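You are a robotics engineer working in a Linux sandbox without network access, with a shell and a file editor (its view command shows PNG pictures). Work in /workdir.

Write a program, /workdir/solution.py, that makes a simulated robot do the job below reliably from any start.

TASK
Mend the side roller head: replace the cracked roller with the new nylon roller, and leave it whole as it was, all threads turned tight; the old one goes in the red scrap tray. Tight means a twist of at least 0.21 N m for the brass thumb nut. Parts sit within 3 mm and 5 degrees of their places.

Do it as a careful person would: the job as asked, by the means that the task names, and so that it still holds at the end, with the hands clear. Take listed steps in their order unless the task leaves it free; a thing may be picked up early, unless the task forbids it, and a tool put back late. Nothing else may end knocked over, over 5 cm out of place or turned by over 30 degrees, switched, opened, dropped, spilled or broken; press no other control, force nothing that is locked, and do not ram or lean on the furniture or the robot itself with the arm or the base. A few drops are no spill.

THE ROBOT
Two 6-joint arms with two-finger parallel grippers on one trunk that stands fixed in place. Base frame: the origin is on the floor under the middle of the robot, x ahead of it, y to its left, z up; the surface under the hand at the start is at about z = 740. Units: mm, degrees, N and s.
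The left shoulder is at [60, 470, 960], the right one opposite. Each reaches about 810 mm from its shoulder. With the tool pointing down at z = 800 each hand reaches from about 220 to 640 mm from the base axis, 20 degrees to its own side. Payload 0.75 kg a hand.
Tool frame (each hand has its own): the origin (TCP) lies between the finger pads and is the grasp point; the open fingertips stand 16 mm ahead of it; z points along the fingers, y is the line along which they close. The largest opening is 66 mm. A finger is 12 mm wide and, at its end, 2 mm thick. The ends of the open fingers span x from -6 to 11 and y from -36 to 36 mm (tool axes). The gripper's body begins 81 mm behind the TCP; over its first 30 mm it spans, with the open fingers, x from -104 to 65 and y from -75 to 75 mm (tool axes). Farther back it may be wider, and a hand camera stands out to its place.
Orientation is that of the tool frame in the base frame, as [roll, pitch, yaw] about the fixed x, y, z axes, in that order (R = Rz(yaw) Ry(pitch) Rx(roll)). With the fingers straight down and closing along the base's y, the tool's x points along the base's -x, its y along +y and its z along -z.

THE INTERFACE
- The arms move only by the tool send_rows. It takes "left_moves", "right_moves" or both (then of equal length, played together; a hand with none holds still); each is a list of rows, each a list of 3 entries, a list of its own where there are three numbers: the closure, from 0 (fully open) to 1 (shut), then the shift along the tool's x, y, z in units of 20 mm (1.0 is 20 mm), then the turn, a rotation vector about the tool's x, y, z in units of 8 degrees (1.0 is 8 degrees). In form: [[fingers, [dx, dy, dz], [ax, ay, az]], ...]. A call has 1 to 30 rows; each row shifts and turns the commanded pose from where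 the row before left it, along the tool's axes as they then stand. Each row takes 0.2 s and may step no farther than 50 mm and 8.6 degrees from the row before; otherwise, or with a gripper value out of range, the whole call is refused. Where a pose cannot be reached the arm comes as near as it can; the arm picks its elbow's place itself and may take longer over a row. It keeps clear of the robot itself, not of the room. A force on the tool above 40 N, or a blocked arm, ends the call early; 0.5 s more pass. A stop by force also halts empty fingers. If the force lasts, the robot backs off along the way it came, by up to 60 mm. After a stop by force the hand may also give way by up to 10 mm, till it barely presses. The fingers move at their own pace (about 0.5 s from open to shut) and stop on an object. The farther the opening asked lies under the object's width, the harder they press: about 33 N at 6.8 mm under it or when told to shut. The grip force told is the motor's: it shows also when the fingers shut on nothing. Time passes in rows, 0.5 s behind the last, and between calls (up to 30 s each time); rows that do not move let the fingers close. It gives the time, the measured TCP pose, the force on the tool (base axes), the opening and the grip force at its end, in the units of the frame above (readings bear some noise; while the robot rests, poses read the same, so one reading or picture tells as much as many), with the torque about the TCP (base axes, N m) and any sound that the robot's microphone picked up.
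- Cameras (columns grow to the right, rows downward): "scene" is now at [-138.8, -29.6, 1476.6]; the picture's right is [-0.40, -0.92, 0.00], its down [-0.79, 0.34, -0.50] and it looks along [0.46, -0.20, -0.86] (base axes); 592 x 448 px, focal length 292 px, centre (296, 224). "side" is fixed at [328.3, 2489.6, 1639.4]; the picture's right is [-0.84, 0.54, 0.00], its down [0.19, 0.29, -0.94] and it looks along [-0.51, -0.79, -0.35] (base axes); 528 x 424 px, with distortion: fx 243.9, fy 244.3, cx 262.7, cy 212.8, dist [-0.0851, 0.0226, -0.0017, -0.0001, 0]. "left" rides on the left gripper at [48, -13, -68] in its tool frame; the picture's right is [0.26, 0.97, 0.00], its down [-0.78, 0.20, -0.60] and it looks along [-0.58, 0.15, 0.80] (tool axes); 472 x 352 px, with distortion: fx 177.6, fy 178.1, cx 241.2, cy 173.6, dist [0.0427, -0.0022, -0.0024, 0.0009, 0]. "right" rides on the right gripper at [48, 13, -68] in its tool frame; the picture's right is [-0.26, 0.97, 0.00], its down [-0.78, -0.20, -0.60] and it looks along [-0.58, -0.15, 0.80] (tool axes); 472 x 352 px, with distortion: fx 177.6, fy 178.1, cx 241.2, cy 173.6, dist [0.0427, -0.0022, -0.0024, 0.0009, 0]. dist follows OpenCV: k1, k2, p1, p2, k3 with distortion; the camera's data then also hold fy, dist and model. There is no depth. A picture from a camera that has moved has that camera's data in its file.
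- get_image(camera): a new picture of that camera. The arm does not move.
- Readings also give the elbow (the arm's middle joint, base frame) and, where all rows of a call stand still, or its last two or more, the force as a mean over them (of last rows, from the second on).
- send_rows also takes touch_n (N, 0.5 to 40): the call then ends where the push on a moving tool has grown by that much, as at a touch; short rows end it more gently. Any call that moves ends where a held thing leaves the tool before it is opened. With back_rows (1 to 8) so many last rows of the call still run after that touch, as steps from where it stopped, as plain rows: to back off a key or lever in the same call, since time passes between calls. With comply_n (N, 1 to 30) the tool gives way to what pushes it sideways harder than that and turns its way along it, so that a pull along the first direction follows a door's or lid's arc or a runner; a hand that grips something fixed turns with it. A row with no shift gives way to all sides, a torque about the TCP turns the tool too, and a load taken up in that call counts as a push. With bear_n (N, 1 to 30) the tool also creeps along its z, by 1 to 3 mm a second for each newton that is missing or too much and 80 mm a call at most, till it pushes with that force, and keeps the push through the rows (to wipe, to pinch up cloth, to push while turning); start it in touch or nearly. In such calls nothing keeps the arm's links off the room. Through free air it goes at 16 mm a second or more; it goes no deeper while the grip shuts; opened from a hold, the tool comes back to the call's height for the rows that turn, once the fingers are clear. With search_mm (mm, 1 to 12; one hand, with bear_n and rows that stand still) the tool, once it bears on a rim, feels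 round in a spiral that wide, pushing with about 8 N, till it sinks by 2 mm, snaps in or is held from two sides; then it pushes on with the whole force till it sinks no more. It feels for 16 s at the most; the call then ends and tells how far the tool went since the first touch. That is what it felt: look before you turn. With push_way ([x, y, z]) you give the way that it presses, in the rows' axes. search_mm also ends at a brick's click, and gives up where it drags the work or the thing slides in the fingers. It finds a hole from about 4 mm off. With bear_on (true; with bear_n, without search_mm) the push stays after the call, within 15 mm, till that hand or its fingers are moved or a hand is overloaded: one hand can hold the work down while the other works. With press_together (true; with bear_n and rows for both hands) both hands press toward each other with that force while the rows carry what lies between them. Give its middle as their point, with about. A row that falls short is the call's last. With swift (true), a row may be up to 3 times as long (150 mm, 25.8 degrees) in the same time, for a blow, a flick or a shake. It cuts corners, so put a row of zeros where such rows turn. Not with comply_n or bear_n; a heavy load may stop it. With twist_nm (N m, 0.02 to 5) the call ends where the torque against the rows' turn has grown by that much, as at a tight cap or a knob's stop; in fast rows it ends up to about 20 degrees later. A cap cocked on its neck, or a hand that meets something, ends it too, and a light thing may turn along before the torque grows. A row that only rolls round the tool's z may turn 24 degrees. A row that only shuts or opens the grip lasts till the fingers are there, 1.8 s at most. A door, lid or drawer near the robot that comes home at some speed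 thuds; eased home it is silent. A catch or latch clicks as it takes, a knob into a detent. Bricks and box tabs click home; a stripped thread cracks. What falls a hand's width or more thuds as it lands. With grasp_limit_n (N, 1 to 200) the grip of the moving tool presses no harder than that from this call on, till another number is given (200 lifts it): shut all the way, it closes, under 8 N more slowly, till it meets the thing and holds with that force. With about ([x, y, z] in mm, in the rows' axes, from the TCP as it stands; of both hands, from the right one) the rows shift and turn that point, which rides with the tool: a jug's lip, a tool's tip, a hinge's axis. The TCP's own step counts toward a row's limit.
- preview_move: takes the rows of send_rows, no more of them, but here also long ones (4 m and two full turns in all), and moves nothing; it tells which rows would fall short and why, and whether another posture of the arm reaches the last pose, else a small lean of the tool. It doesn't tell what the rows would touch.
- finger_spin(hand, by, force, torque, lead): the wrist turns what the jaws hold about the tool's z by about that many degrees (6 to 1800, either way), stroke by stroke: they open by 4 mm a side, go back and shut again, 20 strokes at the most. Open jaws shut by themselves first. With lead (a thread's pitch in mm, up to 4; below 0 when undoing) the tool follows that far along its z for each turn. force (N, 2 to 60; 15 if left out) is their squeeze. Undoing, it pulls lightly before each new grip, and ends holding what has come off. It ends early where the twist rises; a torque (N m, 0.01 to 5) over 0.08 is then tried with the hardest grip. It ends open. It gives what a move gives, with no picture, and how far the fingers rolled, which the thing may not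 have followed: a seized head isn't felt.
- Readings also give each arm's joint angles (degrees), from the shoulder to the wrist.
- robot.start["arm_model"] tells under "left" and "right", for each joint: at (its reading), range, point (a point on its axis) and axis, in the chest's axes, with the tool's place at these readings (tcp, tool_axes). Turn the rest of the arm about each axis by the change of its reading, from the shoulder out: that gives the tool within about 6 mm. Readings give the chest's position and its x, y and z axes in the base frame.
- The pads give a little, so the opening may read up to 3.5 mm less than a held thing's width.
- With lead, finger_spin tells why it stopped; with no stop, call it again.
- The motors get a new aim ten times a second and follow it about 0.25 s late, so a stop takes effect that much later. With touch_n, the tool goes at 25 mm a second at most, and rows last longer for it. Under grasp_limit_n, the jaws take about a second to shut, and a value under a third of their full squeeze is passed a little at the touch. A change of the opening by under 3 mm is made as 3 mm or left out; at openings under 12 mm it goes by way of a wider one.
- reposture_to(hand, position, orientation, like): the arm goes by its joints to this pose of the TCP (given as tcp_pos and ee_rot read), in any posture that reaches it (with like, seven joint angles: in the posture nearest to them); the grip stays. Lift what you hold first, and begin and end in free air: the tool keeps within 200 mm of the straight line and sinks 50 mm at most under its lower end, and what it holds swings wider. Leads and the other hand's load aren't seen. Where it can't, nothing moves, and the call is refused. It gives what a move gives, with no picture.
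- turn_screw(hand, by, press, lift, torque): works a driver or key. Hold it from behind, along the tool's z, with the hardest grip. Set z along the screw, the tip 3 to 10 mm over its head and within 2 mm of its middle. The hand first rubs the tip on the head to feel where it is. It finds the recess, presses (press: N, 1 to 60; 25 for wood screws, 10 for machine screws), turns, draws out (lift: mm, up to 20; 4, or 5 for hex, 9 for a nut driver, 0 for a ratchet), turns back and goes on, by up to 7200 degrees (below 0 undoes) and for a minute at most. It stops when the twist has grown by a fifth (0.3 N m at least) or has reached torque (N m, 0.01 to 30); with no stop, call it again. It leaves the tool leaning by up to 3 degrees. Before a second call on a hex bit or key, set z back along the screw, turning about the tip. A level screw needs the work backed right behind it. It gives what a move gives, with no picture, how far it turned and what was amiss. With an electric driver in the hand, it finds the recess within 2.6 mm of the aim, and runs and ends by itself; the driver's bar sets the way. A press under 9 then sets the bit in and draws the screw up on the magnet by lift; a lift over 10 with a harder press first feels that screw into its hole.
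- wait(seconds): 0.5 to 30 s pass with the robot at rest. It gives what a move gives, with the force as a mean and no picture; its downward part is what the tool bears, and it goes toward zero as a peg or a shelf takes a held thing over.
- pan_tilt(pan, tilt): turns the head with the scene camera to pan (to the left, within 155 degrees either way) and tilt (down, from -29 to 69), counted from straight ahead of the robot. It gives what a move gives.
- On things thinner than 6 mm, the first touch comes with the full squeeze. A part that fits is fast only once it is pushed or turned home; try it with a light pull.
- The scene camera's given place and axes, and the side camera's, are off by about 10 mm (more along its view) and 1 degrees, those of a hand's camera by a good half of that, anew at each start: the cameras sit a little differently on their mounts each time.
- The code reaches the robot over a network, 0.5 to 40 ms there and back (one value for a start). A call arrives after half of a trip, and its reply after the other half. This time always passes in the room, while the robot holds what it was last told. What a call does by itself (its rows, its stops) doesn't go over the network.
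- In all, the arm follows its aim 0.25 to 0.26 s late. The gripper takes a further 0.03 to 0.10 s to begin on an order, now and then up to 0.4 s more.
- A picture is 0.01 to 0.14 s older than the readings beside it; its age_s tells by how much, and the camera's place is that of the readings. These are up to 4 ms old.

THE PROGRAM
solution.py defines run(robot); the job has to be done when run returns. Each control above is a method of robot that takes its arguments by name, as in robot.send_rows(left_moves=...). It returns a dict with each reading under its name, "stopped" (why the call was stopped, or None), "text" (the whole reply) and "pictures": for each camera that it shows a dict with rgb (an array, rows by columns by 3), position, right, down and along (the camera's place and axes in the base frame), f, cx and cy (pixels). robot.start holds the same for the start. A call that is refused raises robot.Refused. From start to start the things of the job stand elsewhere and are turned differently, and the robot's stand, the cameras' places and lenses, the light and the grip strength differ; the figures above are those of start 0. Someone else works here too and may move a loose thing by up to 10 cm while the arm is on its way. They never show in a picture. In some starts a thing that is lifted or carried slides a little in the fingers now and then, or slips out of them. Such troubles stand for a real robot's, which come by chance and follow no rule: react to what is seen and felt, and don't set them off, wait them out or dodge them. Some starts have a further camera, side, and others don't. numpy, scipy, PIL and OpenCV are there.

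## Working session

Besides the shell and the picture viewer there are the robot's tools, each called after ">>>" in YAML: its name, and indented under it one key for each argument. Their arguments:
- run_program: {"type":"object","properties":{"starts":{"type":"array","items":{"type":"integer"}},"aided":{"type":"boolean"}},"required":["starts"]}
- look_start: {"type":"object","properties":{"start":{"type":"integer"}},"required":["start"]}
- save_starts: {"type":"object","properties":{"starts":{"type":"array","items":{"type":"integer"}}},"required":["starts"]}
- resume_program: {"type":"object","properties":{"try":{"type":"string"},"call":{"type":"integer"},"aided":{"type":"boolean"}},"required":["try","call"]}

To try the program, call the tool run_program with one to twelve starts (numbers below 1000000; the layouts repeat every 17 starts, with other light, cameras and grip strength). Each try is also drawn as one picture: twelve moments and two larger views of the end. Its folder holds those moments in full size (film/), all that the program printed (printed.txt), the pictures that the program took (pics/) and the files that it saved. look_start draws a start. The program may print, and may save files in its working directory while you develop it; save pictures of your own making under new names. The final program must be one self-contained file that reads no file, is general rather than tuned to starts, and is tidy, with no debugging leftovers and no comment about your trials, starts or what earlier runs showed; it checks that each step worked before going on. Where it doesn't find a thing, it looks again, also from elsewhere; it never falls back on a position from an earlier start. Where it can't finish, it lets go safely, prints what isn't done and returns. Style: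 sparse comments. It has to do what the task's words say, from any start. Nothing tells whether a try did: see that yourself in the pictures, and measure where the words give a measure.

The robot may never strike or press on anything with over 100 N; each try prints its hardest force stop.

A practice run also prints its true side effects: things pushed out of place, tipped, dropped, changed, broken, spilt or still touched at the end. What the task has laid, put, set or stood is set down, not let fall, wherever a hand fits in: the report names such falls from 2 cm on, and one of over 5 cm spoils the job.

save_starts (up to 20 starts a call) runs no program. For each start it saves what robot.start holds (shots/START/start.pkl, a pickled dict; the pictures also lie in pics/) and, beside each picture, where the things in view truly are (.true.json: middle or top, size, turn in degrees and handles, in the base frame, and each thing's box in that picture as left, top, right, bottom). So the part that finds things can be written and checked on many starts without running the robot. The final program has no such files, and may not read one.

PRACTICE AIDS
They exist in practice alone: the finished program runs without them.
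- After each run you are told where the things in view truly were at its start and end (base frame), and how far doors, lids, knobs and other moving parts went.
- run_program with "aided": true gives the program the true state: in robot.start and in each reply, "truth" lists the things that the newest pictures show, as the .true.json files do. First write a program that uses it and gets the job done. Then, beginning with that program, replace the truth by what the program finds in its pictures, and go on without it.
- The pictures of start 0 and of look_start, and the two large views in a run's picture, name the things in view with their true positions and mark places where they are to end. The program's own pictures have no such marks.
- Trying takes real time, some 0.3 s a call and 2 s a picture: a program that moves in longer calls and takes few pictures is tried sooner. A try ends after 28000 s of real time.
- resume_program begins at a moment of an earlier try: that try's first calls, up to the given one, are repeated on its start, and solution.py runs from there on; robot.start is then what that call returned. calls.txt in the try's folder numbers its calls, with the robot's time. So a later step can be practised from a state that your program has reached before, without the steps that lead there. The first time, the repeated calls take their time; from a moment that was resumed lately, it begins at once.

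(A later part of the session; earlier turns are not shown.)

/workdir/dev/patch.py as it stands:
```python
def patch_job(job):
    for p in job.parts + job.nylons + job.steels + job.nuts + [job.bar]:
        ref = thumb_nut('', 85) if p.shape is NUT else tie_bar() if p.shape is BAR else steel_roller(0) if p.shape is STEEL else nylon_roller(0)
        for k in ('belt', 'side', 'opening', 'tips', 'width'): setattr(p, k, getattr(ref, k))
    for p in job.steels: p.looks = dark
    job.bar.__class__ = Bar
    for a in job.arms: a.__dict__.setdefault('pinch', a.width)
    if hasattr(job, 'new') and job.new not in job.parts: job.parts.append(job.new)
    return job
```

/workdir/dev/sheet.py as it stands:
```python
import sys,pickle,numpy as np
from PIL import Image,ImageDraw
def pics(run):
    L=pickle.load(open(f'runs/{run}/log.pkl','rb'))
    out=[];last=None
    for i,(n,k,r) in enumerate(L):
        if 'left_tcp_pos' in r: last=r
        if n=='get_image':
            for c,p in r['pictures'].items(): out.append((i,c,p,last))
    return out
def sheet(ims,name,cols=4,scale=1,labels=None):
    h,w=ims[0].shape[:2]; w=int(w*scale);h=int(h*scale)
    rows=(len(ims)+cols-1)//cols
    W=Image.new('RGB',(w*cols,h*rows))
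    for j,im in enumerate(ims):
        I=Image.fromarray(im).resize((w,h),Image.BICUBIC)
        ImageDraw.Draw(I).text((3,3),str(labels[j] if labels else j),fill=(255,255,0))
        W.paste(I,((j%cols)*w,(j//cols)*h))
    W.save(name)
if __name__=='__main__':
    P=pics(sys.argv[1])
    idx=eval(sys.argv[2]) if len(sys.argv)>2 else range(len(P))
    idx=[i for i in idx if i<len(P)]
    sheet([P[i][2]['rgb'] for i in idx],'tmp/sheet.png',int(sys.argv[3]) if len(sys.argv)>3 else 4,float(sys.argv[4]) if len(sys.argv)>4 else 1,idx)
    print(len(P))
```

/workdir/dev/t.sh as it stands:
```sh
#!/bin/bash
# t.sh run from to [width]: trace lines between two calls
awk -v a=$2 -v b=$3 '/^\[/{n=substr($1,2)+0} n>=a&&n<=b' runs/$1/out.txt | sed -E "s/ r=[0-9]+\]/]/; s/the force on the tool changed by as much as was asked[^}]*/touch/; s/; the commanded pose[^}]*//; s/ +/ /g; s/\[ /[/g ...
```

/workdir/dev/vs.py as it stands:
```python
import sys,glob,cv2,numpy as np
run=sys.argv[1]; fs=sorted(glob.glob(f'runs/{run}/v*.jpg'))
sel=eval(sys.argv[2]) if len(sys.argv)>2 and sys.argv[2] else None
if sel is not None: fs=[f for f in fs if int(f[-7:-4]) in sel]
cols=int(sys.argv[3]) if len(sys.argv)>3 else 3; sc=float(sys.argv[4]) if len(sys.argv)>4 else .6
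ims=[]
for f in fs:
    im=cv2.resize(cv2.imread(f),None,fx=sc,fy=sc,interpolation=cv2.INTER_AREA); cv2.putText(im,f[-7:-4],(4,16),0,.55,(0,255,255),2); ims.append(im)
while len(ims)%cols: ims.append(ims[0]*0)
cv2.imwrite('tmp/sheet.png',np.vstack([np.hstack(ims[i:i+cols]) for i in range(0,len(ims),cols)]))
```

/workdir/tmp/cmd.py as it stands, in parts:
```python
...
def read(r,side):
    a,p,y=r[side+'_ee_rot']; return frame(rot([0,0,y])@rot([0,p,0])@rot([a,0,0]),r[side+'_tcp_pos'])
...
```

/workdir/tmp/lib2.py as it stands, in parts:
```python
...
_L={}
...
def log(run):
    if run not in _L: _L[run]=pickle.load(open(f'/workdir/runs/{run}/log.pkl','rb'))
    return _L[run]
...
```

```bash
cd /workdir; for d in runs/051*; do echo $d; grep -E "DROPPED|RESULT|FAILED TRY|left the tool|ALL DONE|Error" $d/out.txt | grep -v "test drop" | cut -c1-130; done
```

```text
runs/051_start46
[154 t=304 r=271] DROPPED steel roller from [-71.5 -19.4 134.4] tilt [ 23. -10.  -0.]
[195 t=416 r=424] FAILED TRY: the steel roller lies where no hand can take it
[237 t=540 r=574] RESULT ok steel roller 84
[248 t=560 r=591] DROPPED tie bar from [-112.  -300.5   43.6] tilt [ 3. -0.  0.]
[254 t=567 r=599] RESULT ok tie bar 7
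[265 t=588 r=615] DROPPED new nylon roller from [-70.   96.5 134.1] tilt [ 3. 26. -0.]
[271 t=594 r=619] RESULT ok new nylon roller 7
[282 t=612 r=635] DROPPED steel roller from [-107.8   -8.6   93. ] tilt [ 2.  3. -0.]
[328 t=696 r=724] RESULT ok steel roller 47
[339 t=715 r=738] DROPPED tie bar from [ -94.5 -300.4   43.9] tilt [-22.   0.   0.]
[345 t=723 r=748] RESULT ok tie bar 7
[356 t=742 r=762] DROPPED steel roller from [-63.9 -12.7 134.3] tilt [ 6. -4.  0.]
[423 t=896 r=964] RESULT ok steel roller 68
[434 t=917 r=983] DROPPED tie bar from [ -51.  -139.5  134.2] tilt [1. 0. 0.]
[467 t=983 r=1047] RESULT ok tie bar 34
[478 t=1001 r=1061] DROPPED new nylon roller from [-103.5  112.2  113.8] tilt [ 5. 17.  0.]
[506 t=1069 r=1138] RESULT ok new nylon roller 29
[517 t=1084 r=1148] DROPPED steel roller from [-152.3   -1.9   50.2] tilt [ 6. -2. -0.]
[555 t=1141 r=1190] RESULT ok steel roller 39
[566 t=1163 r=1204] DROPPED tie bar from [ -0.  -0. 149.] tilt [-24.  -0.  -0.]
[591 t=1205 r=1248]       NOTE {'stopped in row 5 (right hand)': 'the held thing left the tool; the commanded pose is now the meas
[591 t=1205 r=1248] FAILED TRY: a part has slipped in the right hand
[613 t=1244 r=1288] RESULT ok tie bar 48
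[613 t=1244 r=1288] ALL DONE
runs/051_start47
[172 t=336 r=293] DROPPED steel roller from [-142.1  -25.3   50.5] tilt [17.  2. -0.]
[219 t=428 r=394] RESULT ok steel roller 48
[230 t=447 r=409] DROPPED tie bar from [ -82.4 -220.2   59.8] tilt [-11.  -0.   0.]
[252 t=476 r=439] RESULT ok tie bar 23
[263 t=493 r=453] DROPPED new nylon roller from [-126.2  121.5   50.2] tilt [-8. 20.  0.]
[269 t=500 r=458] RESULT ok new nylon roller 7
[280 t=520 r=476] DROPPED steel roller from [-55.2 -19.5 134.4] tilt [ 14. -24.  -0.]
[326 t=602 r=569] RESULT ok steel roller 47
[337 t=621 r=585] DROPPED tie bar from [ -81.3 -215.6   78.9] tilt [25. -0. -0.]
[354 t=648 r=607] RESULT ok tie bar 18
[365 t=670 r=624] DROPPED steel roller from [-95.4 -34.6 119.1] tilt [-19. -15.   0.]
[407 t=750 r=705] RESULT ok steel roller 43
[418 t=770 r=720] DROPPED tie bar from [ -37.8 -102.   134.3] tilt [11. -0. -0.]
[466 t=848 r=785] RESULT ok tie bar 49
[477 t=865 r=799] DROPPED new nylon roller from [-123.7  127.2   50.2] tilt [  7. -26.   0.]
[503 t=917 r=871] RESULT ok new nylon roller 27
[514 t=934 r=887] DROPPED steel roller from [-75.5  -0.8 134.2] tilt [16. -8. -0.]
[562 t=1029 r=988] RESULT ok steel roller 49
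[573 t=1048 r=1001] DROPPED tie bar from [ -87.1 -235.1   72.9] tilt [30.  0.  0.]
[595 t=1082 r=1035] RESULT ok tie bar 23
[595 t=1082 r=1035] ALL DONE
runs/051_start48
[209 t=452 r=391] DROPPED steel roller from [-111.4  -29.2   80.4] tilt [-5. 12.  0.]
[253 t=541 r=483] RESULT ok steel roller 45
[264 t=562 r=500] DROPPED tie bar from [ -38.1 -100.5  134.3] tilt [-12.   0.   0.]
[303 t=629 r=556] RESULT ok tie bar 40
[314 t=646 r=570] DROPPED new nylon roller from [-50.3  52.7 134.2] tilt [ 5. -4. -0.]
[340 t=679 r=600] RESULT ok new nylon roller 27
[351 t=699 r=617] DROPPED steel roller from [-22.4  17.3 134. ] tilt [4. 3. 0.]
[415 t=930 r=949] FAILED TRY: the steel roller is not to be seen
[473 t=1127 r=1182] RESULT ok steel roller 123
[484 t=1145 r=1195] DROPPED tie bar from [-83.1  -2.4 120.2] tilt [24. -0. -0.]
[517 t=1195 r=1242] RESULT ok tie bar 34
[528 t=1214 r=1255] DROPPED steel roller from [-114.2  110.8   81.6] tilt [-13.  -3.   0.]
[579 t=1323 r=1340] RESULT ok steel roller 52
[590 t=1344 r=1353] DROPPED tie bar from [ -68.7 -213.4  133.9] tilt [-11.  -0.  -0.]
[623 t=1394 r=1388] RESULT ok tie bar 34
[761 t=1824 r=1782] DROPPED new nylon roller from [-69.5  49.1 134.3] tilt [-0. -7.  0.]
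[807 t=1925 r=1862] RESULT ok new nylon roller 47
[818 t=1942 r=1873] DROPPED steel roller from [-91.8  90.1 134.1] tilt [  1. -19.   0.]
[862 t=2029 r=1946] RESULT ok steel roller 45
[873 t=2052 r=1962] DROPPED tie bar from [ -7.  -21.3 141.4] tilt [12. -0.  0.]
[883 t=2063 r=1972] FAILED TRY: the tie bar lies where no hand can take it
[889 t=2072 r=1979] FAILED TRY: the tie bar lies where no hand can take it
[895 t=2081 r=1987] FAILED TRY: the tie bar lies where no hand can take it
[901 t=2090 r=1994] FAILED TRY: the tie bar lies where no hand can take it
[907 t=2099 r=2001] FAILED TRY: the tie bar lies where no hand can take it
[907 t=2099 r=2001] RESULT LOST tie bar 35 the tie bar lies where no hand can take it
[911 t=2106 r=2004] ALL DONE
runs/051_start49
[176 t=338 r=299] DROPPED steel roller from [-121.   -33.4   66.8] tilt [-9.  2. -0.]
[203 t=405 r=380]       NOTE {'stopped in row 13 (right hand)': 'the held thing left the tool; the commanded pose is now the measu
[203 t=405 r=380] FAILED TRY: a part has slipped in the right hand
[209 t=413 r=387] RESULT ok steel roller 34
[220 t=435 r=407] DROPPED tie bar from [ -39.  -100.6  134.1] tilt [ 2. -0.  0.]
[281 t=569 r=518] FAILED TRY: the tie bar does not come to stand within reach
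[333 t=698 r=616] FAILED TRY: the tie bar does not come to stand within reach
[385 t=826 r=711] FAILED TRY: the tie bar does not come to stand within reach
[437 t=958 r=816] FAILED TRY: the tie bar does not come to stand within reach
[489 t=1088 r=928] FAILED TRY: the tie bar does not come to stand within reach
[489 t=1088 r=928] RESULT LOST tie bar 270 the tie bar does not come to stand within reach
[504 t=1110 r=945] DROPPED new nylon roller from [-124.3  108.2   50.1] tilt [ 0.  0. -0.]
[514 t=1138 r=978] RESULT ok new nylon roller 11
[525 t=1154 r=992] DROPPED steel roller from [-37.4  -1.7 134. ] tilt [25.  5.  0.]
[562 t=1254 r=1131] FAILED TRY: the steel roller lies where no hand can take it
[572 t=1266 r=1143] FAILED TRY: the steel roller lies where no hand can take it
[699 t=1740 r=1643] FAILED TRY: the steel roller is not to be seen
[761 t=1984 r=1905] FAILED TRY: the steel roller is not to be seen
[849 t=2306 r=2212] FAILED TRY: the steel roller is not to be seen
[849 t=2306 r=2212] RESULT LOST steel roller 325 the steel roller is not to be seen
[864 t=2328 r=2224] DROPPED new nylon roller from [-114.2   93.2   60.8] tilt [-6. -8. -0.]
[870 t=2334 r=2227] RESULT ok new nylon roller 7
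[870 t=2334 r=2227] ALL DONE
runs/051_start51
[157 t=302 r=261] DROPPED steel roller from [-69.1 -29.3 134.1] tilt [ 12. -12.   0.]
[179 t=346 r=317] FAILED TRY: there is no room on the bench for the steel roller
[181 t=357 r=336]       NOTE {'stopped in row 3 (right hand)': 'the held thing left the tool; the commanded pose is now the measur
[225 t=451 r=430] RESULT ok steel roller 69
[236 t=474 r=454] DROPPED tie bar from [-17.6 -20.5 149. ] tilt [-2.  0. -0.]
[297 t=630 r=594] FAILED TRY: the tie bar does not come to stand within reach
[349 t=775 r=715] FAILED TRY: the tie bar does not come to stand within reach
[401 t=921 r=841] FAILED TRY: the tie bar does not come to stand within reach
[453 t=1063 r=964] FAILED TRY: the tie bar does not come to stand within reach
[505 t=1206 r=1083] FAILED TRY: the tie bar does not come to stand within reach
[505 t=1206 r=1083] RESULT LOST tie bar 270 the tie bar does not come to stand within reach
[524 t=1250 r=1134] DROPPED new nylon roller from [-158.5  133.2   35.2] tilt [-3. -8. -0.]
[530 t=1257 r=1139] RESULT ok new nylon roller 7
[539 t=1272 r=1148]       NOTE {'stopped in row 4 (right hand)': 'the held thing left the tool; the commanded pose is now the meas
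[539 t=1272 r=1148] FAILED TRY: a part has slipped in the right hand
[554 t=1294 r=1162] DROPPED steel roller from [-190.3  -63.1   50.3] tilt [21. -9. -0.]
[564 t=1321 r=1189] RESULT ok steel roller 11
[575 t=1338 r=1199] DROPPED steel roller from [-86.9 -34.5 134.2] tilt [-13.  -3.  -0.]
[634 t=1500 r=1289] FAILED TRY: the steel roller does not come to stand within reach
[704 t=1682 r=1381] FAILED TRY: the steel roller does not come to stand within reach
[774 t=1856 r=1464] FAILED TRY: the steel roller does not come to stand within reach
[832 t=2014 r=1542] FAILED TRY: the steel roller does not come to stand within reach
[903 t=2193 r=1632] FAILED TRY: the steel roller does not come to stand within reach
[903 t=2193 r=1632] RESULT LOST steel roller 329 the steel roller does not come to stand within reach
[918 t=2217 r=1647] DROPPED new nylon roller from [ -0.  -0. 135.] tilt [24. -8.  0.]
[945 t=2250 r=1672] RESULT ok new nylon roller 28
[945 t=2250 r=1672] ALL DONE
runs/051_start56
[150 t=285 r=252] DROPPED steel roller from [-63.5  10.1 134.1] tilt [-8.  8.  0.]
[200 t=392 r=371] RESULT ok steel roller 51
[211 t=410 r=388] DROPPED tie bar from [-187.    86.9   51.3] tilt [24. -0.  0.]
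[217 t=417 r=400] RESULT ok tie bar 7
[228 t=438 r=417] DROPPED new nylon roller from [-48.5  97.6 134.1] tilt [-11.  15.  -0.]
[291 t=595 r=608] RESULT ok new nylon roller 64
[302 t=614 r=625] DROPPED steel roller from [-27.5 -58.6 134.1] tilt [  3. -13.  -0.]
[361 t=773 r=835] RESULT ok steel roller 60
[372 t=795 r=862] DROPPED tie bar from [-96.8  49.1 100.5] tilt [-1.  0. -0.]
[378 t=802 r=869] RESULT ok tie bar 7
[389 t=822 r=885] DROPPED steel roller from [-129.5 -167.2   50.5] tilt [11. -7. -0.]
[450 t=946 r=1022] RESULT ok steel roller 62
[461 t=966 r=1043] DROPPED tie bar from [-25.9  11.  134.4] tilt [-26.   0.  -0.]
[492 t=1017 r=1102] RESULT ok tie bar 32
[534 t=1096 r=1173] DROPPED new nylon roller from [-125.7  115.8   37.6] tilt [-2.  7. -0.]
[544 t=1126 r=1209] RESULT ok new nylon roller 11
[555 t=1142 r=1221] DROPPED steel roller from [-84.9  16.4 118.8] tilt [ 7. 25. -0.]
[573 t=1184 r=1276] FAILED TRY: there is no room on the bench for the steel roller
[577 t=1210 r=1320] RESULT LOST steel roller 23 there is no room on the bench for the steel roller
```

```bash
cd /workdir; dev/t.sh 051_start49 220 262 190 | grep -v "observe" | head -24; echo; dev/t.sh 051_start51 236 275 190 | grep -v observe | head -24
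```

```text
[220 t=435] DROPPED tie bar from [-39. -100.6 134.1] tilt [2. -0. 0.]
[220 t=435] FAILED TRY: test drop
[220 t=435] ===== checkpoint 21_220 call 220
[224 t=438] free_hand -> None
[226 t=442] spot R tie bar [-21.9 -61.1 0.] fit_any_way -> False [-21.9 -61.1 0.] tilt0 TRUE [-106. -103. 6.]t180 part q0.42 n115 x[-3.4 3.7 1.1 0. -1.3 10.6] | part q0.25 n179 x[-0.9 0.5 0.
[228 t=444] sightings R tie bar -> ([-101.9 -106.5 2.2] [-103.9 -110.5 31.2]) tilt0 tilt10 TRUE [-106. -103. 6.]t180 part q0.97 n211 x[0.1 6.1 -0.9 28.8 0.6 -2.2] | part q0.97 n211 x[-0.1 -6
[230 t=447] spot R tie bar [-101.9 -106.5 2.2] fit_any_way -> True [-102.7 -106. 0.9] tilt0 TRUE [-106. -103. 6.]t180 part q0.93 n241 x[-0.7 7. -1.4 30.5 0.5 0.3] | part q0.92 n240 x[0.5 0.8
[230 t=447] any_grip tie bar -> None 
[230 t=447] any_hold tie bar -> (R (-30 -88.21 -3)) 
[233 t=453] spot R tie bar [-102.7 -106. 0.9] fit_part -> True [-102.3 -105.9 0.9] tilt0 TRUE [-106. -103. 6.]t180 part q0.99 n135 x[-0.1 0.4 -0. 0. 0.2 -0.1]
[235 t=456] close_in R tie bar <lambda> array -> True tcp[-102.2 -75.8 20.3] w47.9 F[1.9, 0.6, 1.2] tw-0.00
[239 t=463] shove tie bar -> None
[241 t=466] spot R tie bar [-82.8 -52.2 0.9] fit_any_way -> True [-82. -52.8 0.6] tilt0 TRUE [-87. -50. 5.]t180 part q0.94 n242 x[0.5 0.8 -0.2 0.1 0.4 -0.] | part q0.94 n242 x[-1.2 0.7 -1.3 
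[241 t=466] any_grip tie bar -> None 
[241 t=466] any_hold tie bar -> (R (90 91.70 -15)) 
[244 t=474] spot R tie bar [-82. -52.8 0.6] fit_part -> False [-82. -52.8 0.6] tilt0 TRUE [-87. -50. 5.]t180 part q0.97 n86 x[0.5 0.1 1.1 -0. 0.7 -0.2]
[244 t=474] close_in R tie bar <lambda> array -> False tcp[-78.6 -158.7 75.8] w48.6 F[0.3, 0.3, 2.1] tw0.03
[245 t=476] shove tie bar -> None
[247 t=481] spot R tie bar [-82. -52.8 0.6] fit_any_way -> True [-82.1 -52.8 0.8] tilt0 TRUE [-87. -50. 5.]t180 part q0.94 n240 x[-0.9 7.5 -2.3 31.7 0.4 0.4] | part q0.91 n238 x[-1. 0.7 -1.2
[247 t=481] any_grip tie bar -> None 
[247 t=481] any_hold tie bar -> (R (90 91.80 -15)) 
[250 t=490] spot R tie bar [-82.1 -52.8 0.8] fit_part -> False [-82.1 -52.8 0.8] tilt0 TRUE [-87. -50. 5.]t180 part q1.00 n86 x[0.3 0.2 0.7 -0. 0.6 -0.3]
[250 t=490] close_in R tie bar <lambda> array -> False tcp[-78.3 -157.7 74.] w48.6 F[0.7, -0.3, 1.2] tw0.01
[251 t=492] shove tie bar -> None

[236 t=474] DROPPED tie bar from [-17.6 -20.5 149.] tilt [-2. 0. -0.]
[236 t=474] FAILED TRY: test drop
[236 t=474] ===== checkpoint 21_236 call 236
[240 t=478] free_hand -> None
[242 t=480] pose_on_post R view tie bar -> None part q0.28 n238 x[0.1 -0.2 -4. -0. 0.1 -0.1] | part q0.20 n271 x[0. 0.2 1.2 -0.2 -0.1 0.1] | part q0.12 n283 x[0.1 -0.1 -2.1 -0. -0.3 0.]
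[244 t=482] pose_on_post R view tie bar -> None part q0.20 n306 x[0.3 -0. 1.1 -0.1 1.1 0.1] | part q0.18 n287 x[-0.1 -0.1 -1. 0.1 -0.6 0.1] | part q0.17 n315 x[-0.3 -0.2 0.6 0.1 -0.1 0.1]
[246 t=486] spot R tie bar [-15.9 -21.3 0.] fit_any_way -> True [-80.8 -20.2 -0.5] tilt0 TRUE [-79. -24. 6.]t0 part q1.00 n201 x[0.7 6.5 -2.6 31.1 -0.3 -0.2] | part q1.00 n201 x[0.7 0.4 -2.5
[246 t=486] any_grip tie bar -> None 
[246 t=486] any_hold tie bar -> (R (-30 83.23 -9)) 
[249 t=497] spot R tie bar [-80.8 -20.2 -0.5] fit_part -> True [-81.6 -20.3 0.9] tilt0 TRUE [-79. -24. 6.]t0 part q1.00 n143 x[-0.2 0.8 1.4 0. 0.1 0.2]
[251 t=500] close_in R tie bar <lambda> array -> True tcp[-85.1 -51.8 23.1] w47.7 F[-4.2, -4.8, 4.9] tw-0.09
[255 t=507] shove tie bar -> None
[257 t=513] spot R tie bar [-83.7 -75.5 0.9] fit_any_way -> True [-82.9 -74.4 0.2] tilt0 TRUE [-81. -78. 6.]t0 part q0.91 n232 x[1.3 -0.6 -0.7 -0. -0.1 -0.1] | part q0.91 n232 x[11.3 -6.3 -1
[257 t=513] any_grip tie bar -> None 
[257 t=513] any_hold tie bar -> (R (-90 83.35 -3)) 
[260 t=524] spot R tie bar [-82.9 -74.4 0.2] fit_part -> False [-82.9 -74.4 0.2] tilt0 TRUE [-81. -78. 6.]t0 part q1.00 n82 x[-0.3 0.8 0.1 -0. -0.2 -0.]
[260 t=524] close_in R tie bar <lambda> array -> False tcp[-94.2 -165.7 75.2] w47.5 F[-0.3, 0.8, 1.4] tw0.01
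[261 t=526] shove tie bar -> None
[263 t=531] spot R tie bar [-82.9 -74.4 0.2] fit_any_way -> True [-83. -74.4 0.5] tilt0 TRUE [-81. -78. 6.]t0 part q0.90 n154 x[0.5 -1.5 -2. -0. -0.1 0.3] | part q0.90 n153 x[1.8 -5.4 -13.3 
[263 t=531] any_grip tie bar -> None 
[263 t=531] any_hold tie bar -> (R (-90 83.21 -3)) 
[266 t=540] spot R tie bar [-83. -74.4 0.5] fit_part -> False [-83. -74.4 0.5] tilt0 TRUE [-81. -78. 6.]t0 part q1.00 n81 x[-0.2 0.6 -0.1 0. -0. 0.1]
[266 t=540] close_in R tie bar <lambda> array -> False tcp[-94.1 -166.6 75.8] w47.5 F[0.3, 0.7, 1.8] tw0.00
[267 t=542] shove tie bar -> None
```

```bash
cd /workdir && f(){ dev/t.sh $1 $2 $3 ${4:-150} | grep -vE "observe|checkpoint|NOTE|lower|let_go|close_in|clasp|glide" | sed -E 's/ (part|head) q[0-9].*//; s/ F\[.*//; s/steel roller/steel/; s/new nylon roller/new/'; }; declare -f f > dev/f.sh; echo 49; f 051_start49 525 660 | head -50; echo; echo 56;  f 051_start56 555 580
```

```text
49
[525 t=1154] DROPPED steel from [-37.4 -1.7 134.] tilt [25. 5. 0.]
[525 t=1154] FAILED TRY: test drop
[529 t=1158] free_hand -> None
[531 t=1161] pose_on_post R view steel -> None
[533 t=1163] pose_on_post R view steel -> None
[535 t=1166] spot R steel [5.8 -5.6 0.] fit_any_way -> False [5.8 -5.6 0.] tilt0 TRUE [-169. -2. 12.]t0
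[537 t=1168] sightings R steel -> ([-11.8 -83.5 129.1] [-20.7 75.4 123.6] [-54.1 52.7 18.6]) tilt180 tilt77 tilt77 TRUE [-169. -2. 12.]t0 part 
[539 t=1182] spot R steel [-11.8 -83.5 129.1] fit_any_way -> True [-14.9 -92.7 117.5] tilt180 TRUE [-169. -2. 12.]t0
[539 t=1182] any_grip steel -> (R (0 -3)) 
[542 t=1186] spot R steel [-14.9 -92.7 117.5] fit_part -> False [-14.9 -92.7 117.5] tilt180 TRUE [-169. -2. 12.]t0
[542 t=1186] pick_up R steel (0 -3) -> False tcp[-16.3 -94.2 146.] w66.1
[544 t=1188] spot R steel [-14.9 -92.7 117.5] fit_any_way -> False [-14.9 -92.7 117.5] tilt180 TRUE [-169. -2. 12.]t0
[546 t=1190] sightings R steel -> ([-65.8 -240.5 18.8] [-4.8 -121.4 32.7]) tilt77 tilt77 TRUE [-169. -2. 12.]t0
[548 t=1206] spot R steel [-65.8 -240.5 18.8] fit_any_way -> False [-14.9 -92.7 117.5] tilt180 TRUE [-169. -2. 12.]t0
[550 t=1209] spot R steel [-4.8 -121.4 32.7] fit_any_way -> False [-14.9 -92.7 117.5] tilt180 TRUE [-169. -2. 12.]t0
[552 t=1212] sightings R steel -> ([-5.2 -79.8 131.6] [-6.3 38.6 80.8] [-9.2 -129.1 20.5]) tilt180 tilt77 tilt77 TRUE [-169. -2. 12.]t0
[554 t=1228] spot R steel [-5.2 -79.8 131.6] fit_any_way -> False [-14.9 -92.7 117.5] tilt180 TRUE [-169. -2. 12.]t0
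[556 t=1231] spot R steel [-6.3 38.6 80.8] fit_any_way -> False [-14.9 -92.7 117.5] tilt180 TRUE [-169. -2. 12.]t0
[558 t=1234] spot R steel [-9.2 -129.1 20.5] fit_any_way -> False [-14.9 -92.7 117.5] tilt180 TRUE [-169. -2. 12.]t0
[560 t=1238] sightings R steel -> ([26. 19. 17.8] [25.8 -94.9 17.6]) tilt77 tilt77 TRUE [-169. -2. 12.]t0
[562 t=1254] spot R steel [26. 19. 17.8] fit_any_way -> True [25.7 18.6 17.6] tilt77 TRUE [-169. -2. 12.]t0
[562 t=1254] any_grip steel -> None 
[562 t=1254] any_hold steel RAISED Failed the steel roller lies where no hand can take it
[562 t=1254] shove steel RAISED Failed the steel roller lies where no hand can take it
[562 t=1254] make_handy R steel RAISED Failed the steel roller lies where no hand can take it
[562 t=1254] FAILED TRY: the steel lies where no hand can take it
[566 t=1259] free_hand -> None
[568 t=1261] pose_on_post R view steel -> None
[570 t=1263] pose_on_post R view steel -> None
[572 t=1266] spot R steel [25.7 18.6 17.6] fit_any_way -> True [25.7 19.3 18.] tilt77 TRUE [-170. -2. 12.]t0
[572 t=1266] any_grip steel -> None 
[572 t=1266] any_hold steel RAISED Failed the steel roller lies where no hand can take it
[572 t=1266] shove steel RAISED Failed the steel roller lies where no hand can take it
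[572 t=1266] make_handy R steel RAISED Failed the steel roller lies where no hand can take it
[572 t=1266] FAILED TRY: the steel lies where no hand can take it
[576 t=1271] free_hand -> None
[578 t=1273] pose_on_post R view steel -> None
[580 t=1275] pose_on_post R view steel -> None
[582 t=1278] spot R steel [25.7 19.3 18.] fit_any_way -> False [25.7 19.3 18.] tilt77 TRUE [-170. -2. 12.]t0
[584 t=1280] sightings R steel -> ([-9.1 -79.2 130.1]) tilt180 TRUE [-170. -2. 12.]t0
[586 t=1296] spot R steel [-9.1 -79.2 130.1] fit_any_way -> True [-13.9 -92.4 117.7] tilt180 TRUE [-170. -2. 12.]t0
[586 t=1296] any_grip steel -> (R (0 -3)) 
[589 t=1299] spot R steel [-13.9 -92.4 117.7] fit_part -> False [-13.9 -92.4 117.7] tilt180 TRUE [-170. -2. 12.]t0
[589 t=1299] pick_up R steel (0 -3) -> False tcp[-14.5 -92.3 143.8] w66.1
[591 t=1301] spot R steel [-13.9 -92.4 117.7] fit_any_way -> False [-13.9 -92.4 117.7] tilt180 TRUE [-170. -2. 12.]t0
[593 t=1303] sightings R steel -> ([-70.7 -278.6 17.4] [-70.6 -258.7 18.8]) tilt77 tilt77 TRUE [-170. -2. 12.]t0
[595 t=1319] spot R steel [-70.7 -278.6 17.4] fit_any_way -> False [-13.9 -92.4 117.7] tilt180 TRUE [-170. -2. 12.]t0
[597 t=1321] spot R steel [-70.6 -258.7 18.8] fit_any_way -> False [-13.9 -92.4 117.7] tilt180 TRUE [-170. -2. 12.]t0
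[599 t=1325] sightings R steel -> ([-4.5 -79.9 130.8] [-5.1 39.2 79.5] [-9.1 -128.9 20.6]) tilt180 tilt77 tilt77 TRUE [-170. -2. 12.]t0
[601 t=1343] spot R steel [-4.5 -79.9 130.8] fit_any_way -> False [-13.9 -92.4 117.7] tilt180 TRUE [-170. -2. 12.]t0

56
[555 t=1142] DROPPED steel from [-84.9 16.4 118.8] tilt [7. 25. -0.]
[555 t=1142] FAILED TRY: test drop
[559 t=1146] free_hand -> None
[561 t=1148] spot R steel [-60.9 6.2 0.] fit_any_way -> False [-60.9 6.2 0.] tilt0 TRUE [-18. 93. 75.]t0 [-205. 42. 38.]t1 [-16. -77. 76.]t0 pa
[563 t=1152] sightings R steel -> ([-132.5 -76.5 28.1] [-23.7 62.3 129.2] [-39.2 -62.2 79.5]) tilt180 tilt180 tilt77 TRUE [-18. 93. 75.]t0 [-20
[565 t=1172] spot R steel [-132.5 -76.5 28.1] fit_any_way -> True [-132.5 -76. 23.9] tilt180 TRUE [-18. 93. 75.]t0 [-205. 42. 38.]t1 [-16. -77.
[565 t=1172] any_grip steel -> (R (-100 45)) 
[568 t=1179] spot R steel [-132.5 -76. 23.9] fit_part -> True [-132.9 -77.6 27.1] tilt180 TRUE [-18. 93. 75.]t0 [-205. 42. 38.]t1 [-16. -77. 76
[573 t=1184] pick_up R steel (-100 45) -> True tcp[-136.1 -71.1 42.6] w45.1 load[-132.3 -78.1 51.2] tilt[88.1 -156.9]
[573 t=1184] make_handy R steel RAISED Failed there is no room on the bench for the steel roller
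[573 t=1184] FAILED TRY: there is no room on the bench for the steel
[574 t=1190] free_hand RAISED Failed there is no room on the bench for the steel
[575 t=1197] free_hand RAISED Failed there is no room on the bench for the steel
[576 t=1204] free_hand RAISED Failed there is no room on the bench for the steel
[577 t=1210] free_hand RAISED Failed there is no room on the bench for the steel
[577 t=1210] RESULT LOST steel 23 there is no room on the bench for the steel roller
[578 t=1217] free_hand RAISED Failed there is no room on the bench for the steel
```

```bash
cd /workdir && . dev/f.sh; echo 51; f 051_start51 157 226 | head -30; echo ...; f 051_start51 575 640 | head -30
```

```text
51
[157 t=302] DROPPED steel from [-69.1 -29.3 134.1] tilt [12. -12. 0.]
[157 t=302] FAILED TRY: test drop
[161 t=306] free_hand -> None
[163 t=308] pose_on_post R view steel -> None
[165 t=310] pose_on_post R view steel -> None
[167 t=314] spot R steel [-27.6 -21.9 0.] fit_any_way -> False [-27.6 -21.9 0.] tilt0 TRUE [-153. -47. 36.]t1
[169 t=316] sightings R steel -> ([-100.7 -23.9 29.3] [-16.7 56.1 99.1] [-35.6 54.3 119.9]) tilt180 tilt180 tilt77 TRUE [-153. -47. 36.]t1 part
[171 t=335] spot R steel [-100.7 -23.9 29.3] fit_any_way -> True [-100.1 -21.8 23.9] tilt180 TRUE [-153. -47. 36.]t1
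[171 t=335] any_grip steel -> (R (-50 45)) 
[174 t=340] spot R steel [-100.1 -21.8 23.9] fit_part -> True [-101.9 -23.2 28.4] tilt180 TRUE [-153. -47. 35.]t1
[179 t=346] pick_up R steel (-50 45) -> True tcp[-112.2 -26.6 38.7] w45.4 load[-104. -25.4 49.] tilt[178. 20.4]
[179 t=346] make_handy R steel RAISED Failed there is no room on the bench for the steel roller
[179 t=346] FAILED TRY: there is no room on the bench for the steel
[180 t=352] free_hand RAISED Failed there is no room on the bench for the steel
[181 t=357] free_hand RAISED Failed a part has slipped in the right hand
[185 t=363] free_hand -> None
[187 t=366] spot R steel [-101.9 -23.2 28.4] fit_any_way -> True [-98.1 -25.6 24.] tilt180 TRUE [-97. -31. 15.]t180
[187 t=366] any_grip steel -> (L (50 45)) 
[191 t=378] spot L steel [-98.1 -25.6 24.] fit_part -> True [-98.7 -26.6 27.2] tilt180 TRUE [-102. -32. 16.]t180
[196 t=383] pick_up L steel (50 45) -> True tcp[-108.2 -22.6 35.] w45.6 load[-101.8 -23.7 44.9] tilt[-176.2 34.5]
[202 t=394] set_down L [-103.7 292.4 25.4] -> True tcp[-105.5 282.7 74.6] w65.3
[204 t=399] spot L steel [-101.2 291.1 25.3] fit_any_way -> False [-101.2 291.1 25.3] tilt95 TRUE [-110. 284. 23.]t72
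[206 t=402] sightings L steel -> ([-101.9 301. 15.3] [-28.5 116.5 130.8] [-32.9 44.2 81.4]) tilt73 tilt180 tilt77 TRUE [-110. 284. 23.]t72 part
[208 t=418] spot L steel [-101.9 301. 15.3] fit_any_way -> True [-102.4 301.1 16.1] tilt71 TRUE [-110. 284. 24.]t72
[208 t=418] any_grip steel -> (L (-88.70 -21)) 
[211 t=424] spot L steel [-102.4 301.1 16.1] fit_part -> True [-103.7 300.8 16.4] tilt71 TRUE [-110. 284. 24.]t72
[216 t=430] pick_up L steel (-88.70 -21) -> True tcp[-120.1 281.9 58.3] w44.6 load[-108. 302.4 40.9] tilt[60.3 -39.1]
[222 t=442] set_down L [-199.3 -58.8 1.9] -> True tcp[-192.4 -55.4 67.3] w65.4
[225 t=451] spot R steel [-196.9 -62. -0.1] fit_any_way -> True [-197.1 -62.5 1.] tilt0 TRUE [-195. -65. 16.]t0
[225 t=451] make_handy R steel -> (100 2) tcp[-189.3 -93.4 89.5] w66.0
...
[575 t=1338] DROPPED steel from [-86.9 -34.5 134.2] tilt [-13. -3. -0.]
[575 t=1338] FAILED TRY: test drop
[579 t=1342] free_hand -> None
[581 t=1344] spot R steel [-71.1 -24.1 0.] fit_any_way -> True [-90.8 -14.5 22.9] tilt77 TRUE [-175. 11. 22.]t72
[581 t=1344] any_grip steel -> (L (52.15 9)) 
[585 t=1356] spot L steel [-90.8 -14.5 22.9] fit_part -> False [-90.8 -14.5 22.9] tilt77 TRUE [-183. 11. 23.]t72
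[585 t=1356] pick_up L steel (52.15 9) -> False tcp[-70.9 -13.9 71.4] w65.4
[588 t=1365] spot R steel [-90.8 -14.5 22.9] fit_any_way -> True [-91.6 -7.7 27.8] tilt77 TRUE [-175. 11. 22.]t72
[588 t=1365] any_grip steel -> (L (51.88 9)) 
[592 t=1376] spot L steel [-91.6 -7.7 27.8] fit_part -> False [-91.6 -7.7 27.8] tilt77 TRUE [-183. 11. 23.]t72
[592 t=1376] pick_up L steel (51.88 9) -> False tcp[-74.3 -6.6 75.9] w65.4
[595 t=1386] spot R steel [-91.6 -7.7 27.8] fit_any_way -> True [-91.4 -9.2 26.6] tilt77 TRUE [-175. 11. 22.]t72
[595 t=1386] any_grip steel -> (L (52.04 9)) 
[599 t=1397] spot L steel [-91.4 -9.2 26.6] fit_part -> False [-91.4 -9.2 26.6] tilt77 TRUE [-183. 11. 23.]t72
[599 t=1397] pick_up L steel (52.04 9) -> False tcp[-76.1 -9.8 74.6] w65.4
[602 t=1407] spot R steel [-91.4 -9.2 26.6] fit_any_way -> True [-91.4 -8.9 26.8] tilt77 TRUE [-175. 11. 22.]t72
[602 t=1407] any_grip steel -> (L (52.01 9)) 
[606 t=1418] spot L steel [-91.4 -8.9 26.8] fit_part -> False [-91.4 -8.9 26.8] tilt77 TRUE [-183. 11. 23.]t72
[606 t=1418] pick_up L steel (52.01 9) -> False tcp[-74.2 -8. 74.8] w65.4
[609 t=1428] spot R steel [-91.4 -8.9 26.8] fit_any_way -> True [-91.6 -9.3 27.] tilt77 TRUE [-175. 11. 22.]t72
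[609 t=1428] any_grip steel -> (L (52.01 9)) 
[613 t=1438] spot L steel [-91.6 -9.3 27.] fit_part -> False [-91.6 -9.3 27.] tilt77 TRUE [-183. 11. 23.]t72
[613 t=1438] pick_up L steel (52.01 9) -> False tcp[-72.5 -8.2 74.6] w65.4
[616 t=1448] spot R steel [-91.6 -9.3 27.] fit_any_way -> True [-91.7 -9.4 27.1] tilt77 TRUE [-175. 11. 22.]t72
[616 t=1448] any_grip steel -> (L (52.02 9)) 
[620 t=1459] spot L steel [-91.7 -9.4 27.1] fit_part -> False [-91.7 -9.4 27.1] tilt77 TRUE [-183. 11. 23.]t72
[620 t=1459] pick_up L steel (52.02 9) -> False tcp[-74. -9.6 75.7] w65.4
[623 t=1469] spot R steel [-91.7 -9.4 27.1] fit_any_way -> True [-91.5 -9.4 27.2] tilt77 TRUE [-175. 11. 22.]t72
[623 t=1469] any_grip steel -> (L (51.96 9)) 
[627 t=1480] spot L steel [-91.5 -9.4 27.2] fit_part -> False [-91.5 -9.4 27.2] tilt77 TRUE [-183. 11. 23.]t72
```

```bash
cd /workdir && ls -la runs/051_start49/log.pkl runs/051_start51/log.pkl; python dev/vs.py 051_start49 "[535,537,539,546,552,560,562]" 4 .4; cp tmp/sheet.png tmp/s1.png; python dev/vs.py 051_start51 "[167,169,171,581,585,588]" 3 .4; python - <<'E'
import cv2,numpy as np
a,b=cv2.imread('/workdir/tmp/s1.png'),cv2.imread('/workdir/tmp/sheet.png')
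w=max(a.shape[1],b.shape[1]); p=lambda x:np.pad(x,((0,0),(0,w-x.shape[1]),(0,0)))
cv2.imwrite('/workdir/tmp/sheet.png',np.vstack([p(a),p(b)]))
E
cat tmp/lib2.py
```

```text
-rw-r--r-- 1 agent agent 140262993 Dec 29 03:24 runs/051_start49/log.pkl
-rw-r--r-- 1 agent agent 124382811 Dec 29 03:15 runs/051_start51/log.pkl
import sys,pickle,types,time,glob,copy
exec(''.join(open(f).read() for f in sorted(glob.glob('/workdir/src/*.py'))))
np.set_printoptions(precision=2,suppress=True,linewidth=200)
sys.path.insert(0,'/workdir/dev')
from sheet import sheet
def load_job(run,i):
    class U(pickle.Unpickler):
        def persistent_load(s,k): return globals()[k]
    return patch_job(U(open(f'/workdir/runs/{run}/job{i}.pkl','rb')).load())
_L={}
exec(open('/workdir/dev/patch.py').read())
def log(run):
    if run not in _L: _L[run]=pickle.load(open(f'/workdir/runs/{run}/log.pkl','rb'))
    return _L[run]
def view_at(run,n,job):
    L=log(run); name,k,r=L[n]; assert name=='get_image'
    arm=getattr(job,k['camera']); arm.note(next(L[j][2] for j in range(n,-1,-1) if 'left_tcp_pos' in L[j][2]))
    arm.robot=types.SimpleNamespace(get_image=lambda camera:r)
    return arm,arm.look()
def draw(view,uv=None,agrees=None,scale=3,box=None):
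    img=cv2.resize(view.rgb,None,fx=scale,fy=scale,interpolation=cv2.INTER_CUBIC)
    if uv is not None:
        for i,(u,v) in enumerate(uv): cv2.circle(img,(int(round((u+.5)*scale-.5)),int(round((v+.5)*scale-.5))),1,(0,255,0) if agrees is None or agrees[i] else (255,0,0),-1)
    if box is not None: img=img[box[1]*scale:box[3]*scale,box[0]*scale:box[2]*scale]
    return np.ascontiguousarray(img)
import json
def pic_view(run,n,job,width=66):
    f=glob.glob(f'/workdir/runs/{run}/pics/{n:03d}_*.png')[0]; side=f.split('_')[-1][:-4]
    p=json.load(open(f[:-3]+'json')); p['rgb']=cv2.imread(f)[...,::-1].copy()
    arm=getattr(job,side); arm.width=width; arm.robot=types.SimpleNamespace(get_image=lambda camera:{'pictures':{side:p}})
    return arm
```

View /workdir/tmp/sheet.png

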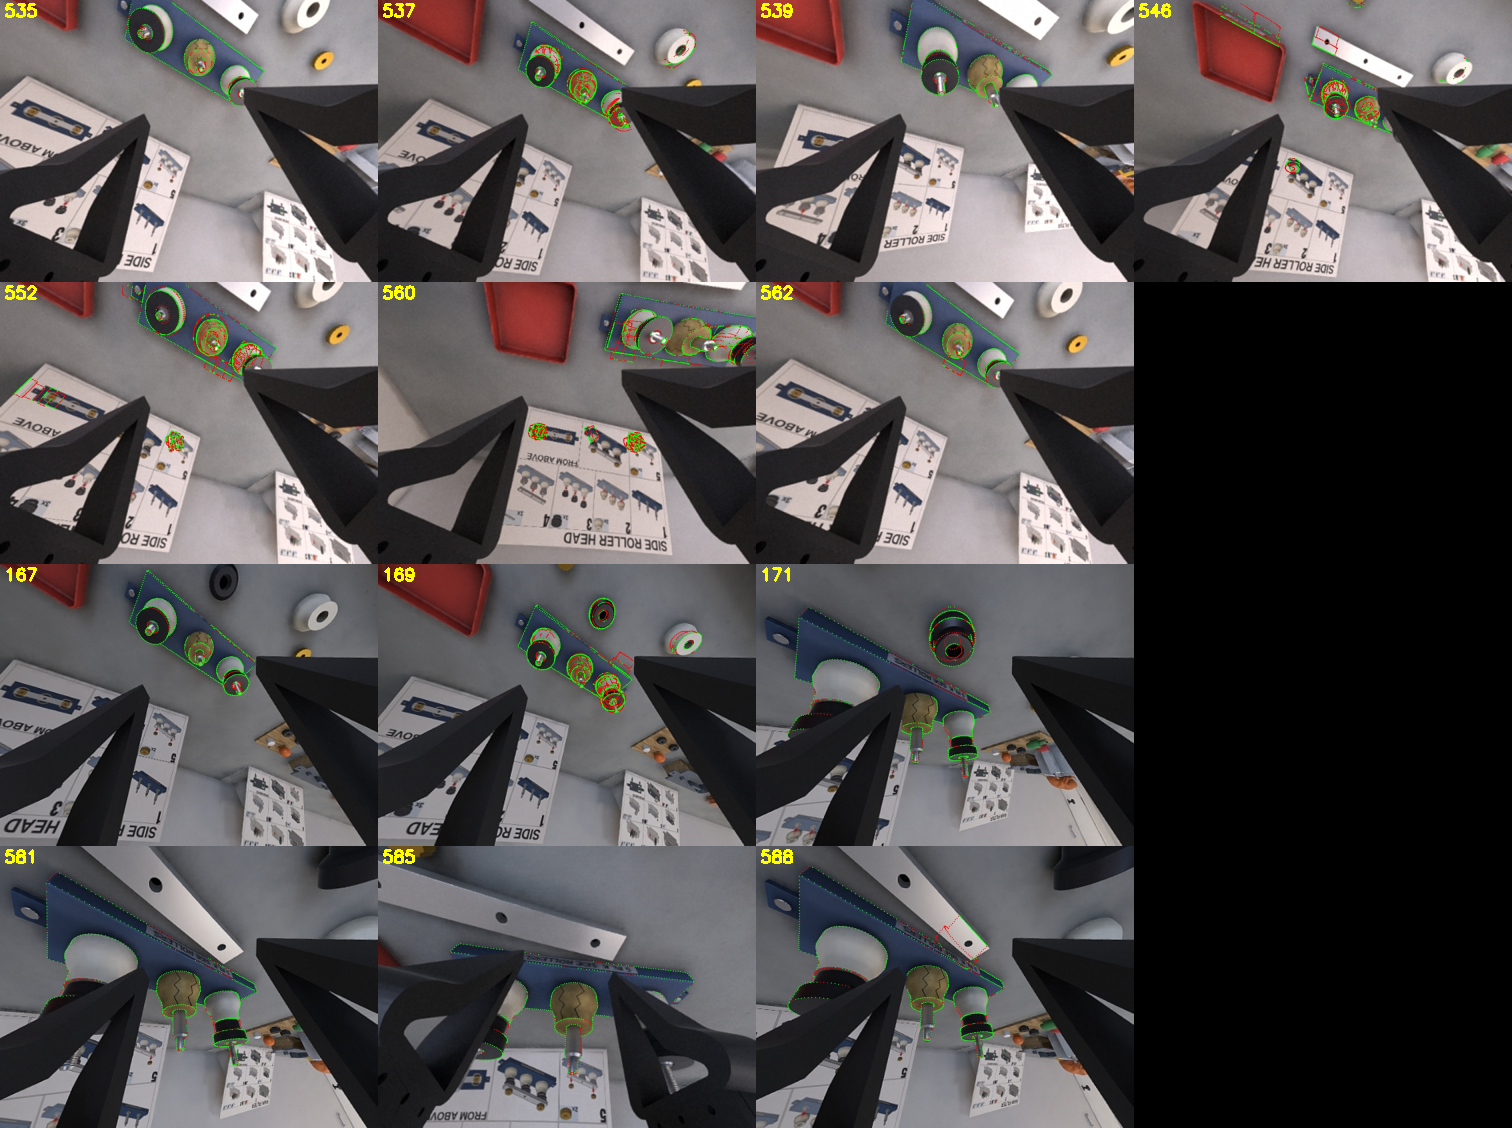

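```bash
cd /workdir && cat > tmp/moved.py <<'E'
exec(open('/workdir/tmp/lib2.py').read())
for run in sys.argv[1:]:
    L=log(run); last={}
    for n,(name,k,r) in enumerate(L):
        for t in (r.get('truth') or []):
            if any(w in t['name'] for w in('cracked','scrap tray','leaflet')) and 'centre' in t:
                c=np.array(t['centre'])
                if t['name'] in last and np.linalg.norm(c-last[t['name']][0])>6: print(run,t['name'],'moved between',last[t['name']][1],n,last[t['name']][0],c)
                last[t['name']]=(c,n)
    _L.clear()
E
python tmp/moved.py 051_start47 051_start48 051_start51 051_start46 051_start56 051_start49 | cut -c1-130 | head -30
```

```text
051_start47 red scrap tray moved between 572 587 [ 473. -345.  755.] [ 466. -345.  755.]
051_start47 red scrap tray moved between 587 588 [ 466. -345.  755.] [ 463. -347.  779.]
051_start47 red scrap tray moved between 589 590 [ 463. -347.  779.] [ 416. -411.  799.]
051_start47 red scrap tray moved between 591 592 [ 416. -411.  799.] [ 416. -414.  769.]
051_start47 red scrap tray moved between 592 593 [ 416. -414.  769.] [ 417. -415.  755.]
051_start48 cracked roller moved between 298 481 [450. -70. 784.] [ 357. -249.  760.]
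051_start48 red scrap tray moved between 589 590 [ 467. -346.  755.] [ 511. -354.  755.]
051_start48 red scrap tray moved between 602 603 [ 511. -354.  755.] [ 518. -357.  755.]
051_start48 red scrap tray moved between 603 604 [ 518. -357.  755.] [ 526. -358.  755.]
051_start51 cracked roller moved between 935 936 [450. -20. 784.] [448. -23. 867.]
051_start51 cracked roller moved between 936 937 [448. -23. 867.] [451. -20. 880.]
051_start51 cracked roller moved between 938 939 [451. -20. 880.] [285. -58. 807.]
051_start51 cracked roller moved between 940 941 [285. -58. 807.] [283. -58. 774.]
051_start51 cracked roller moved between 941 942 [283. -58. 774.] [282. -59. 761.]
051_start46 red scrap tray moved between 433 446 [ 465. -345.  755.] [ 476. -344.  755.]
```

```bash
cd /workdir && . dev/f.sh; echo 47; f 051_start47 573 596; echo 48; f 051_start48 351 481 | grep -v "> False" | tail -22; f 051_start48 590 606; echo 51; f 051_start51 918 940; python dev/vs.py 051_start47 "range(574,596)" 4 .4
```

```text
47
[573 t=1048] DROPPED tie bar from [-87.1 -235.1 72.9] tilt [30. 0. 0.]
[573 t=1048] FAILED TRY: test drop
[577 t=1052] free_hand -> None
[579 t=1055] spot R tie bar [-72.9 -228.2 0.] fit_any_way -> True [-59.1 -231.4 1.9] tilt0 TRUE [-106. -302. 34.]t180
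[579 t=1055] make_handy R tie bar -> (62.14 0) tcp[-94.9 -238.1 145.4] w65.7
[581 t=1058] spot R tie bar [-59.1 -231.4 1.9] fit_any_way -> True [-59. -231.2 1.4] tilt0 TRUE [-106. -302. 34.]t180
[581 t=1058] make_handy R tie bar 0 -> (61.93 0) tcp[-82.3 -243.2 144.8] w65.7
[584 t=1064] spot R tie bar [-59. -231.2 1.4] fit_part -> True [-58.9 -233.3 2.1] tilt0 TRUE [-106. -302. 34.]t180
[589 t=1074] pick_up R tie bar (61.93 0) -> True tcp[-61.3 -235.5 45.7] w30.4 load[-62.9 -234.2 26.1] tilt[-0.6 -0.1] yaw-89.93
[595 t=1082] set_down R [-110. -300. 0.] -> True tcp[-111.9 -303.8 64.] w48.3
[595 t=1082] RESULT ok tie bar 23
[595 t=1082] ALL DONE
48
[415 t=930] FAILED TRY: the steel is not to be seen
[419 t=935] free_hand -> None
[421 t=938] pose_on_post R view(free) steel -> None
[423 t=940] pose_on_post R view(free) steel -> None
[427 t=946] sightings R steel -> ([-12.7 60.7 128.2]) tilt180 TRUE [-199. 162. 12.]t0
[431 t=965] sightings R steel -> ([-4.2 -79.7 130.8] [-5.9 37.2 81.]) tilt180 tilt77 TRUE [-199. 162. 12.]t0
[437 t=986] sightings R steel -> ([-138.2 151.3 16.6]) tilt77 TRUE [-199. 162. 12.]t0
[442 t=1010] sightings L steel -> () TRUE [-27. 76. 80.]t0 [-222. 155. 16.]t0 [-31. -94. 79.]t0
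[445 t=1031] sightings R steel -> () TRUE [-199. 162. 12.]t0
[447 t=1048] sightings R steel -> ([-35.3 -102.1 101.1]) tilt180 TRUE [-199. 162. 12.]t0
[452 t=1069] sightings L steel -> ([-138.9 148.8 14.5]) tilt77 TRUE [-27. 75. 80.]t0 [-222. 155. 16.]t0 [-32. -95. 79.]t0
[455 t=1089] spot R steel [-138.9 148.8 14.5] fit_any_way -> True [-138.8 151.5 17.9] tilt77 TRUE [-198. 161. 12.]t0
[455 t=1089] any_grip steel -> (L (76.94 21)) 
[459 t=1100] spot L steel [-138.8 151.5 17.9] fit_part -> True [-140.6 151.5 20.] tilt77 TRUE [-27. 75. 80.]t0 [-222. 155. 16.]t0 [-32. -95. 79
[464 t=1105] pick_up L steel (76.94 21) -> True tcp[-165.3 142.8 57.8] w45.5 load[-142.3 152.6 40.1] tilt[27.7 -67.]
[470 t=1118] set_down L [-125.8 137.1 4.2] -> True tcp[-125.9 136.8 74.7] w65.6
[473 t=1127] spot R steel [-125.7 135.8 3.2] fit_any_way -> True [-125.6 137.3 0.6] tilt0 TRUE [-198. 161. 12.]t0
[473 t=1127] make_handy R steel -> (0 2) tcp[-138.2 110.2 89.7] w66.0
[473 t=1127] RESULT ok steel 123
[475 t=1131] spot R tie bar [-182.2 -4.7 1.7] fit_any_way -> True [-183.3 -5. 1.8] tilt0 TRUE [-181. -2. 4.]t180
[475 t=1131] make_handy R tie bar 0 -> (27.24 0) tcp[-202.7 -47.8 139.6] w66.0
[478 t=1136] spot R tie bar [-183.3 -5. 1.8] fit_part -> True [-183.3 -5.2 1.5] tilt0 TRUE [-181. -2. 4.]t180
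[590 t=1344] DROPPED tie bar from [-68.7 -213.4 133.9] tilt [-11. -0. -0.]
[590 t=1344] FAILED TRY: test drop
[594 t=1348] free_hand -> None
[596 t=1351] spot R tie bar [-54. -173.1 0.] fit_any_way -> True [-52.3 -205.7 0.7] tilt0 TRUE [-50. -201. 2.]t180
[596 t=1351] any_grip tie bar -> None 
[596 t=1351] any_hold tie bar -> (R (30 -80.70 3)) 
[599 t=1358] spot R tie bar [-52.3 -205.7 0.7] fit_part -> True [-51.5 -206.5 1.] tilt0 TRUE [-50. -201. 1.]t180
[605 t=1368] shove tie bar -> None
51
[918 t=2217] DROPPED new from [-0. -0. 135.] tilt [24. -8. 0.]
[918 t=2217] FAILED TRY: test drop
[922 t=2220] free_hand -> None
[924 t=2222] pose_on_post R view new -> [-0.3 -0.1 25.2] tilt0.9
[934 t=2233] reach_for R new [-0.7 -0.8 66.9] -> None tcp[-0.4 -0.8 66.2] w65.9
[938 t=2240] draw_off R new -> None tcp[-0.1 -1.2 161.2] w39.9 load[2. 1.5 120.7] tilt[4.9 -3.3]
```

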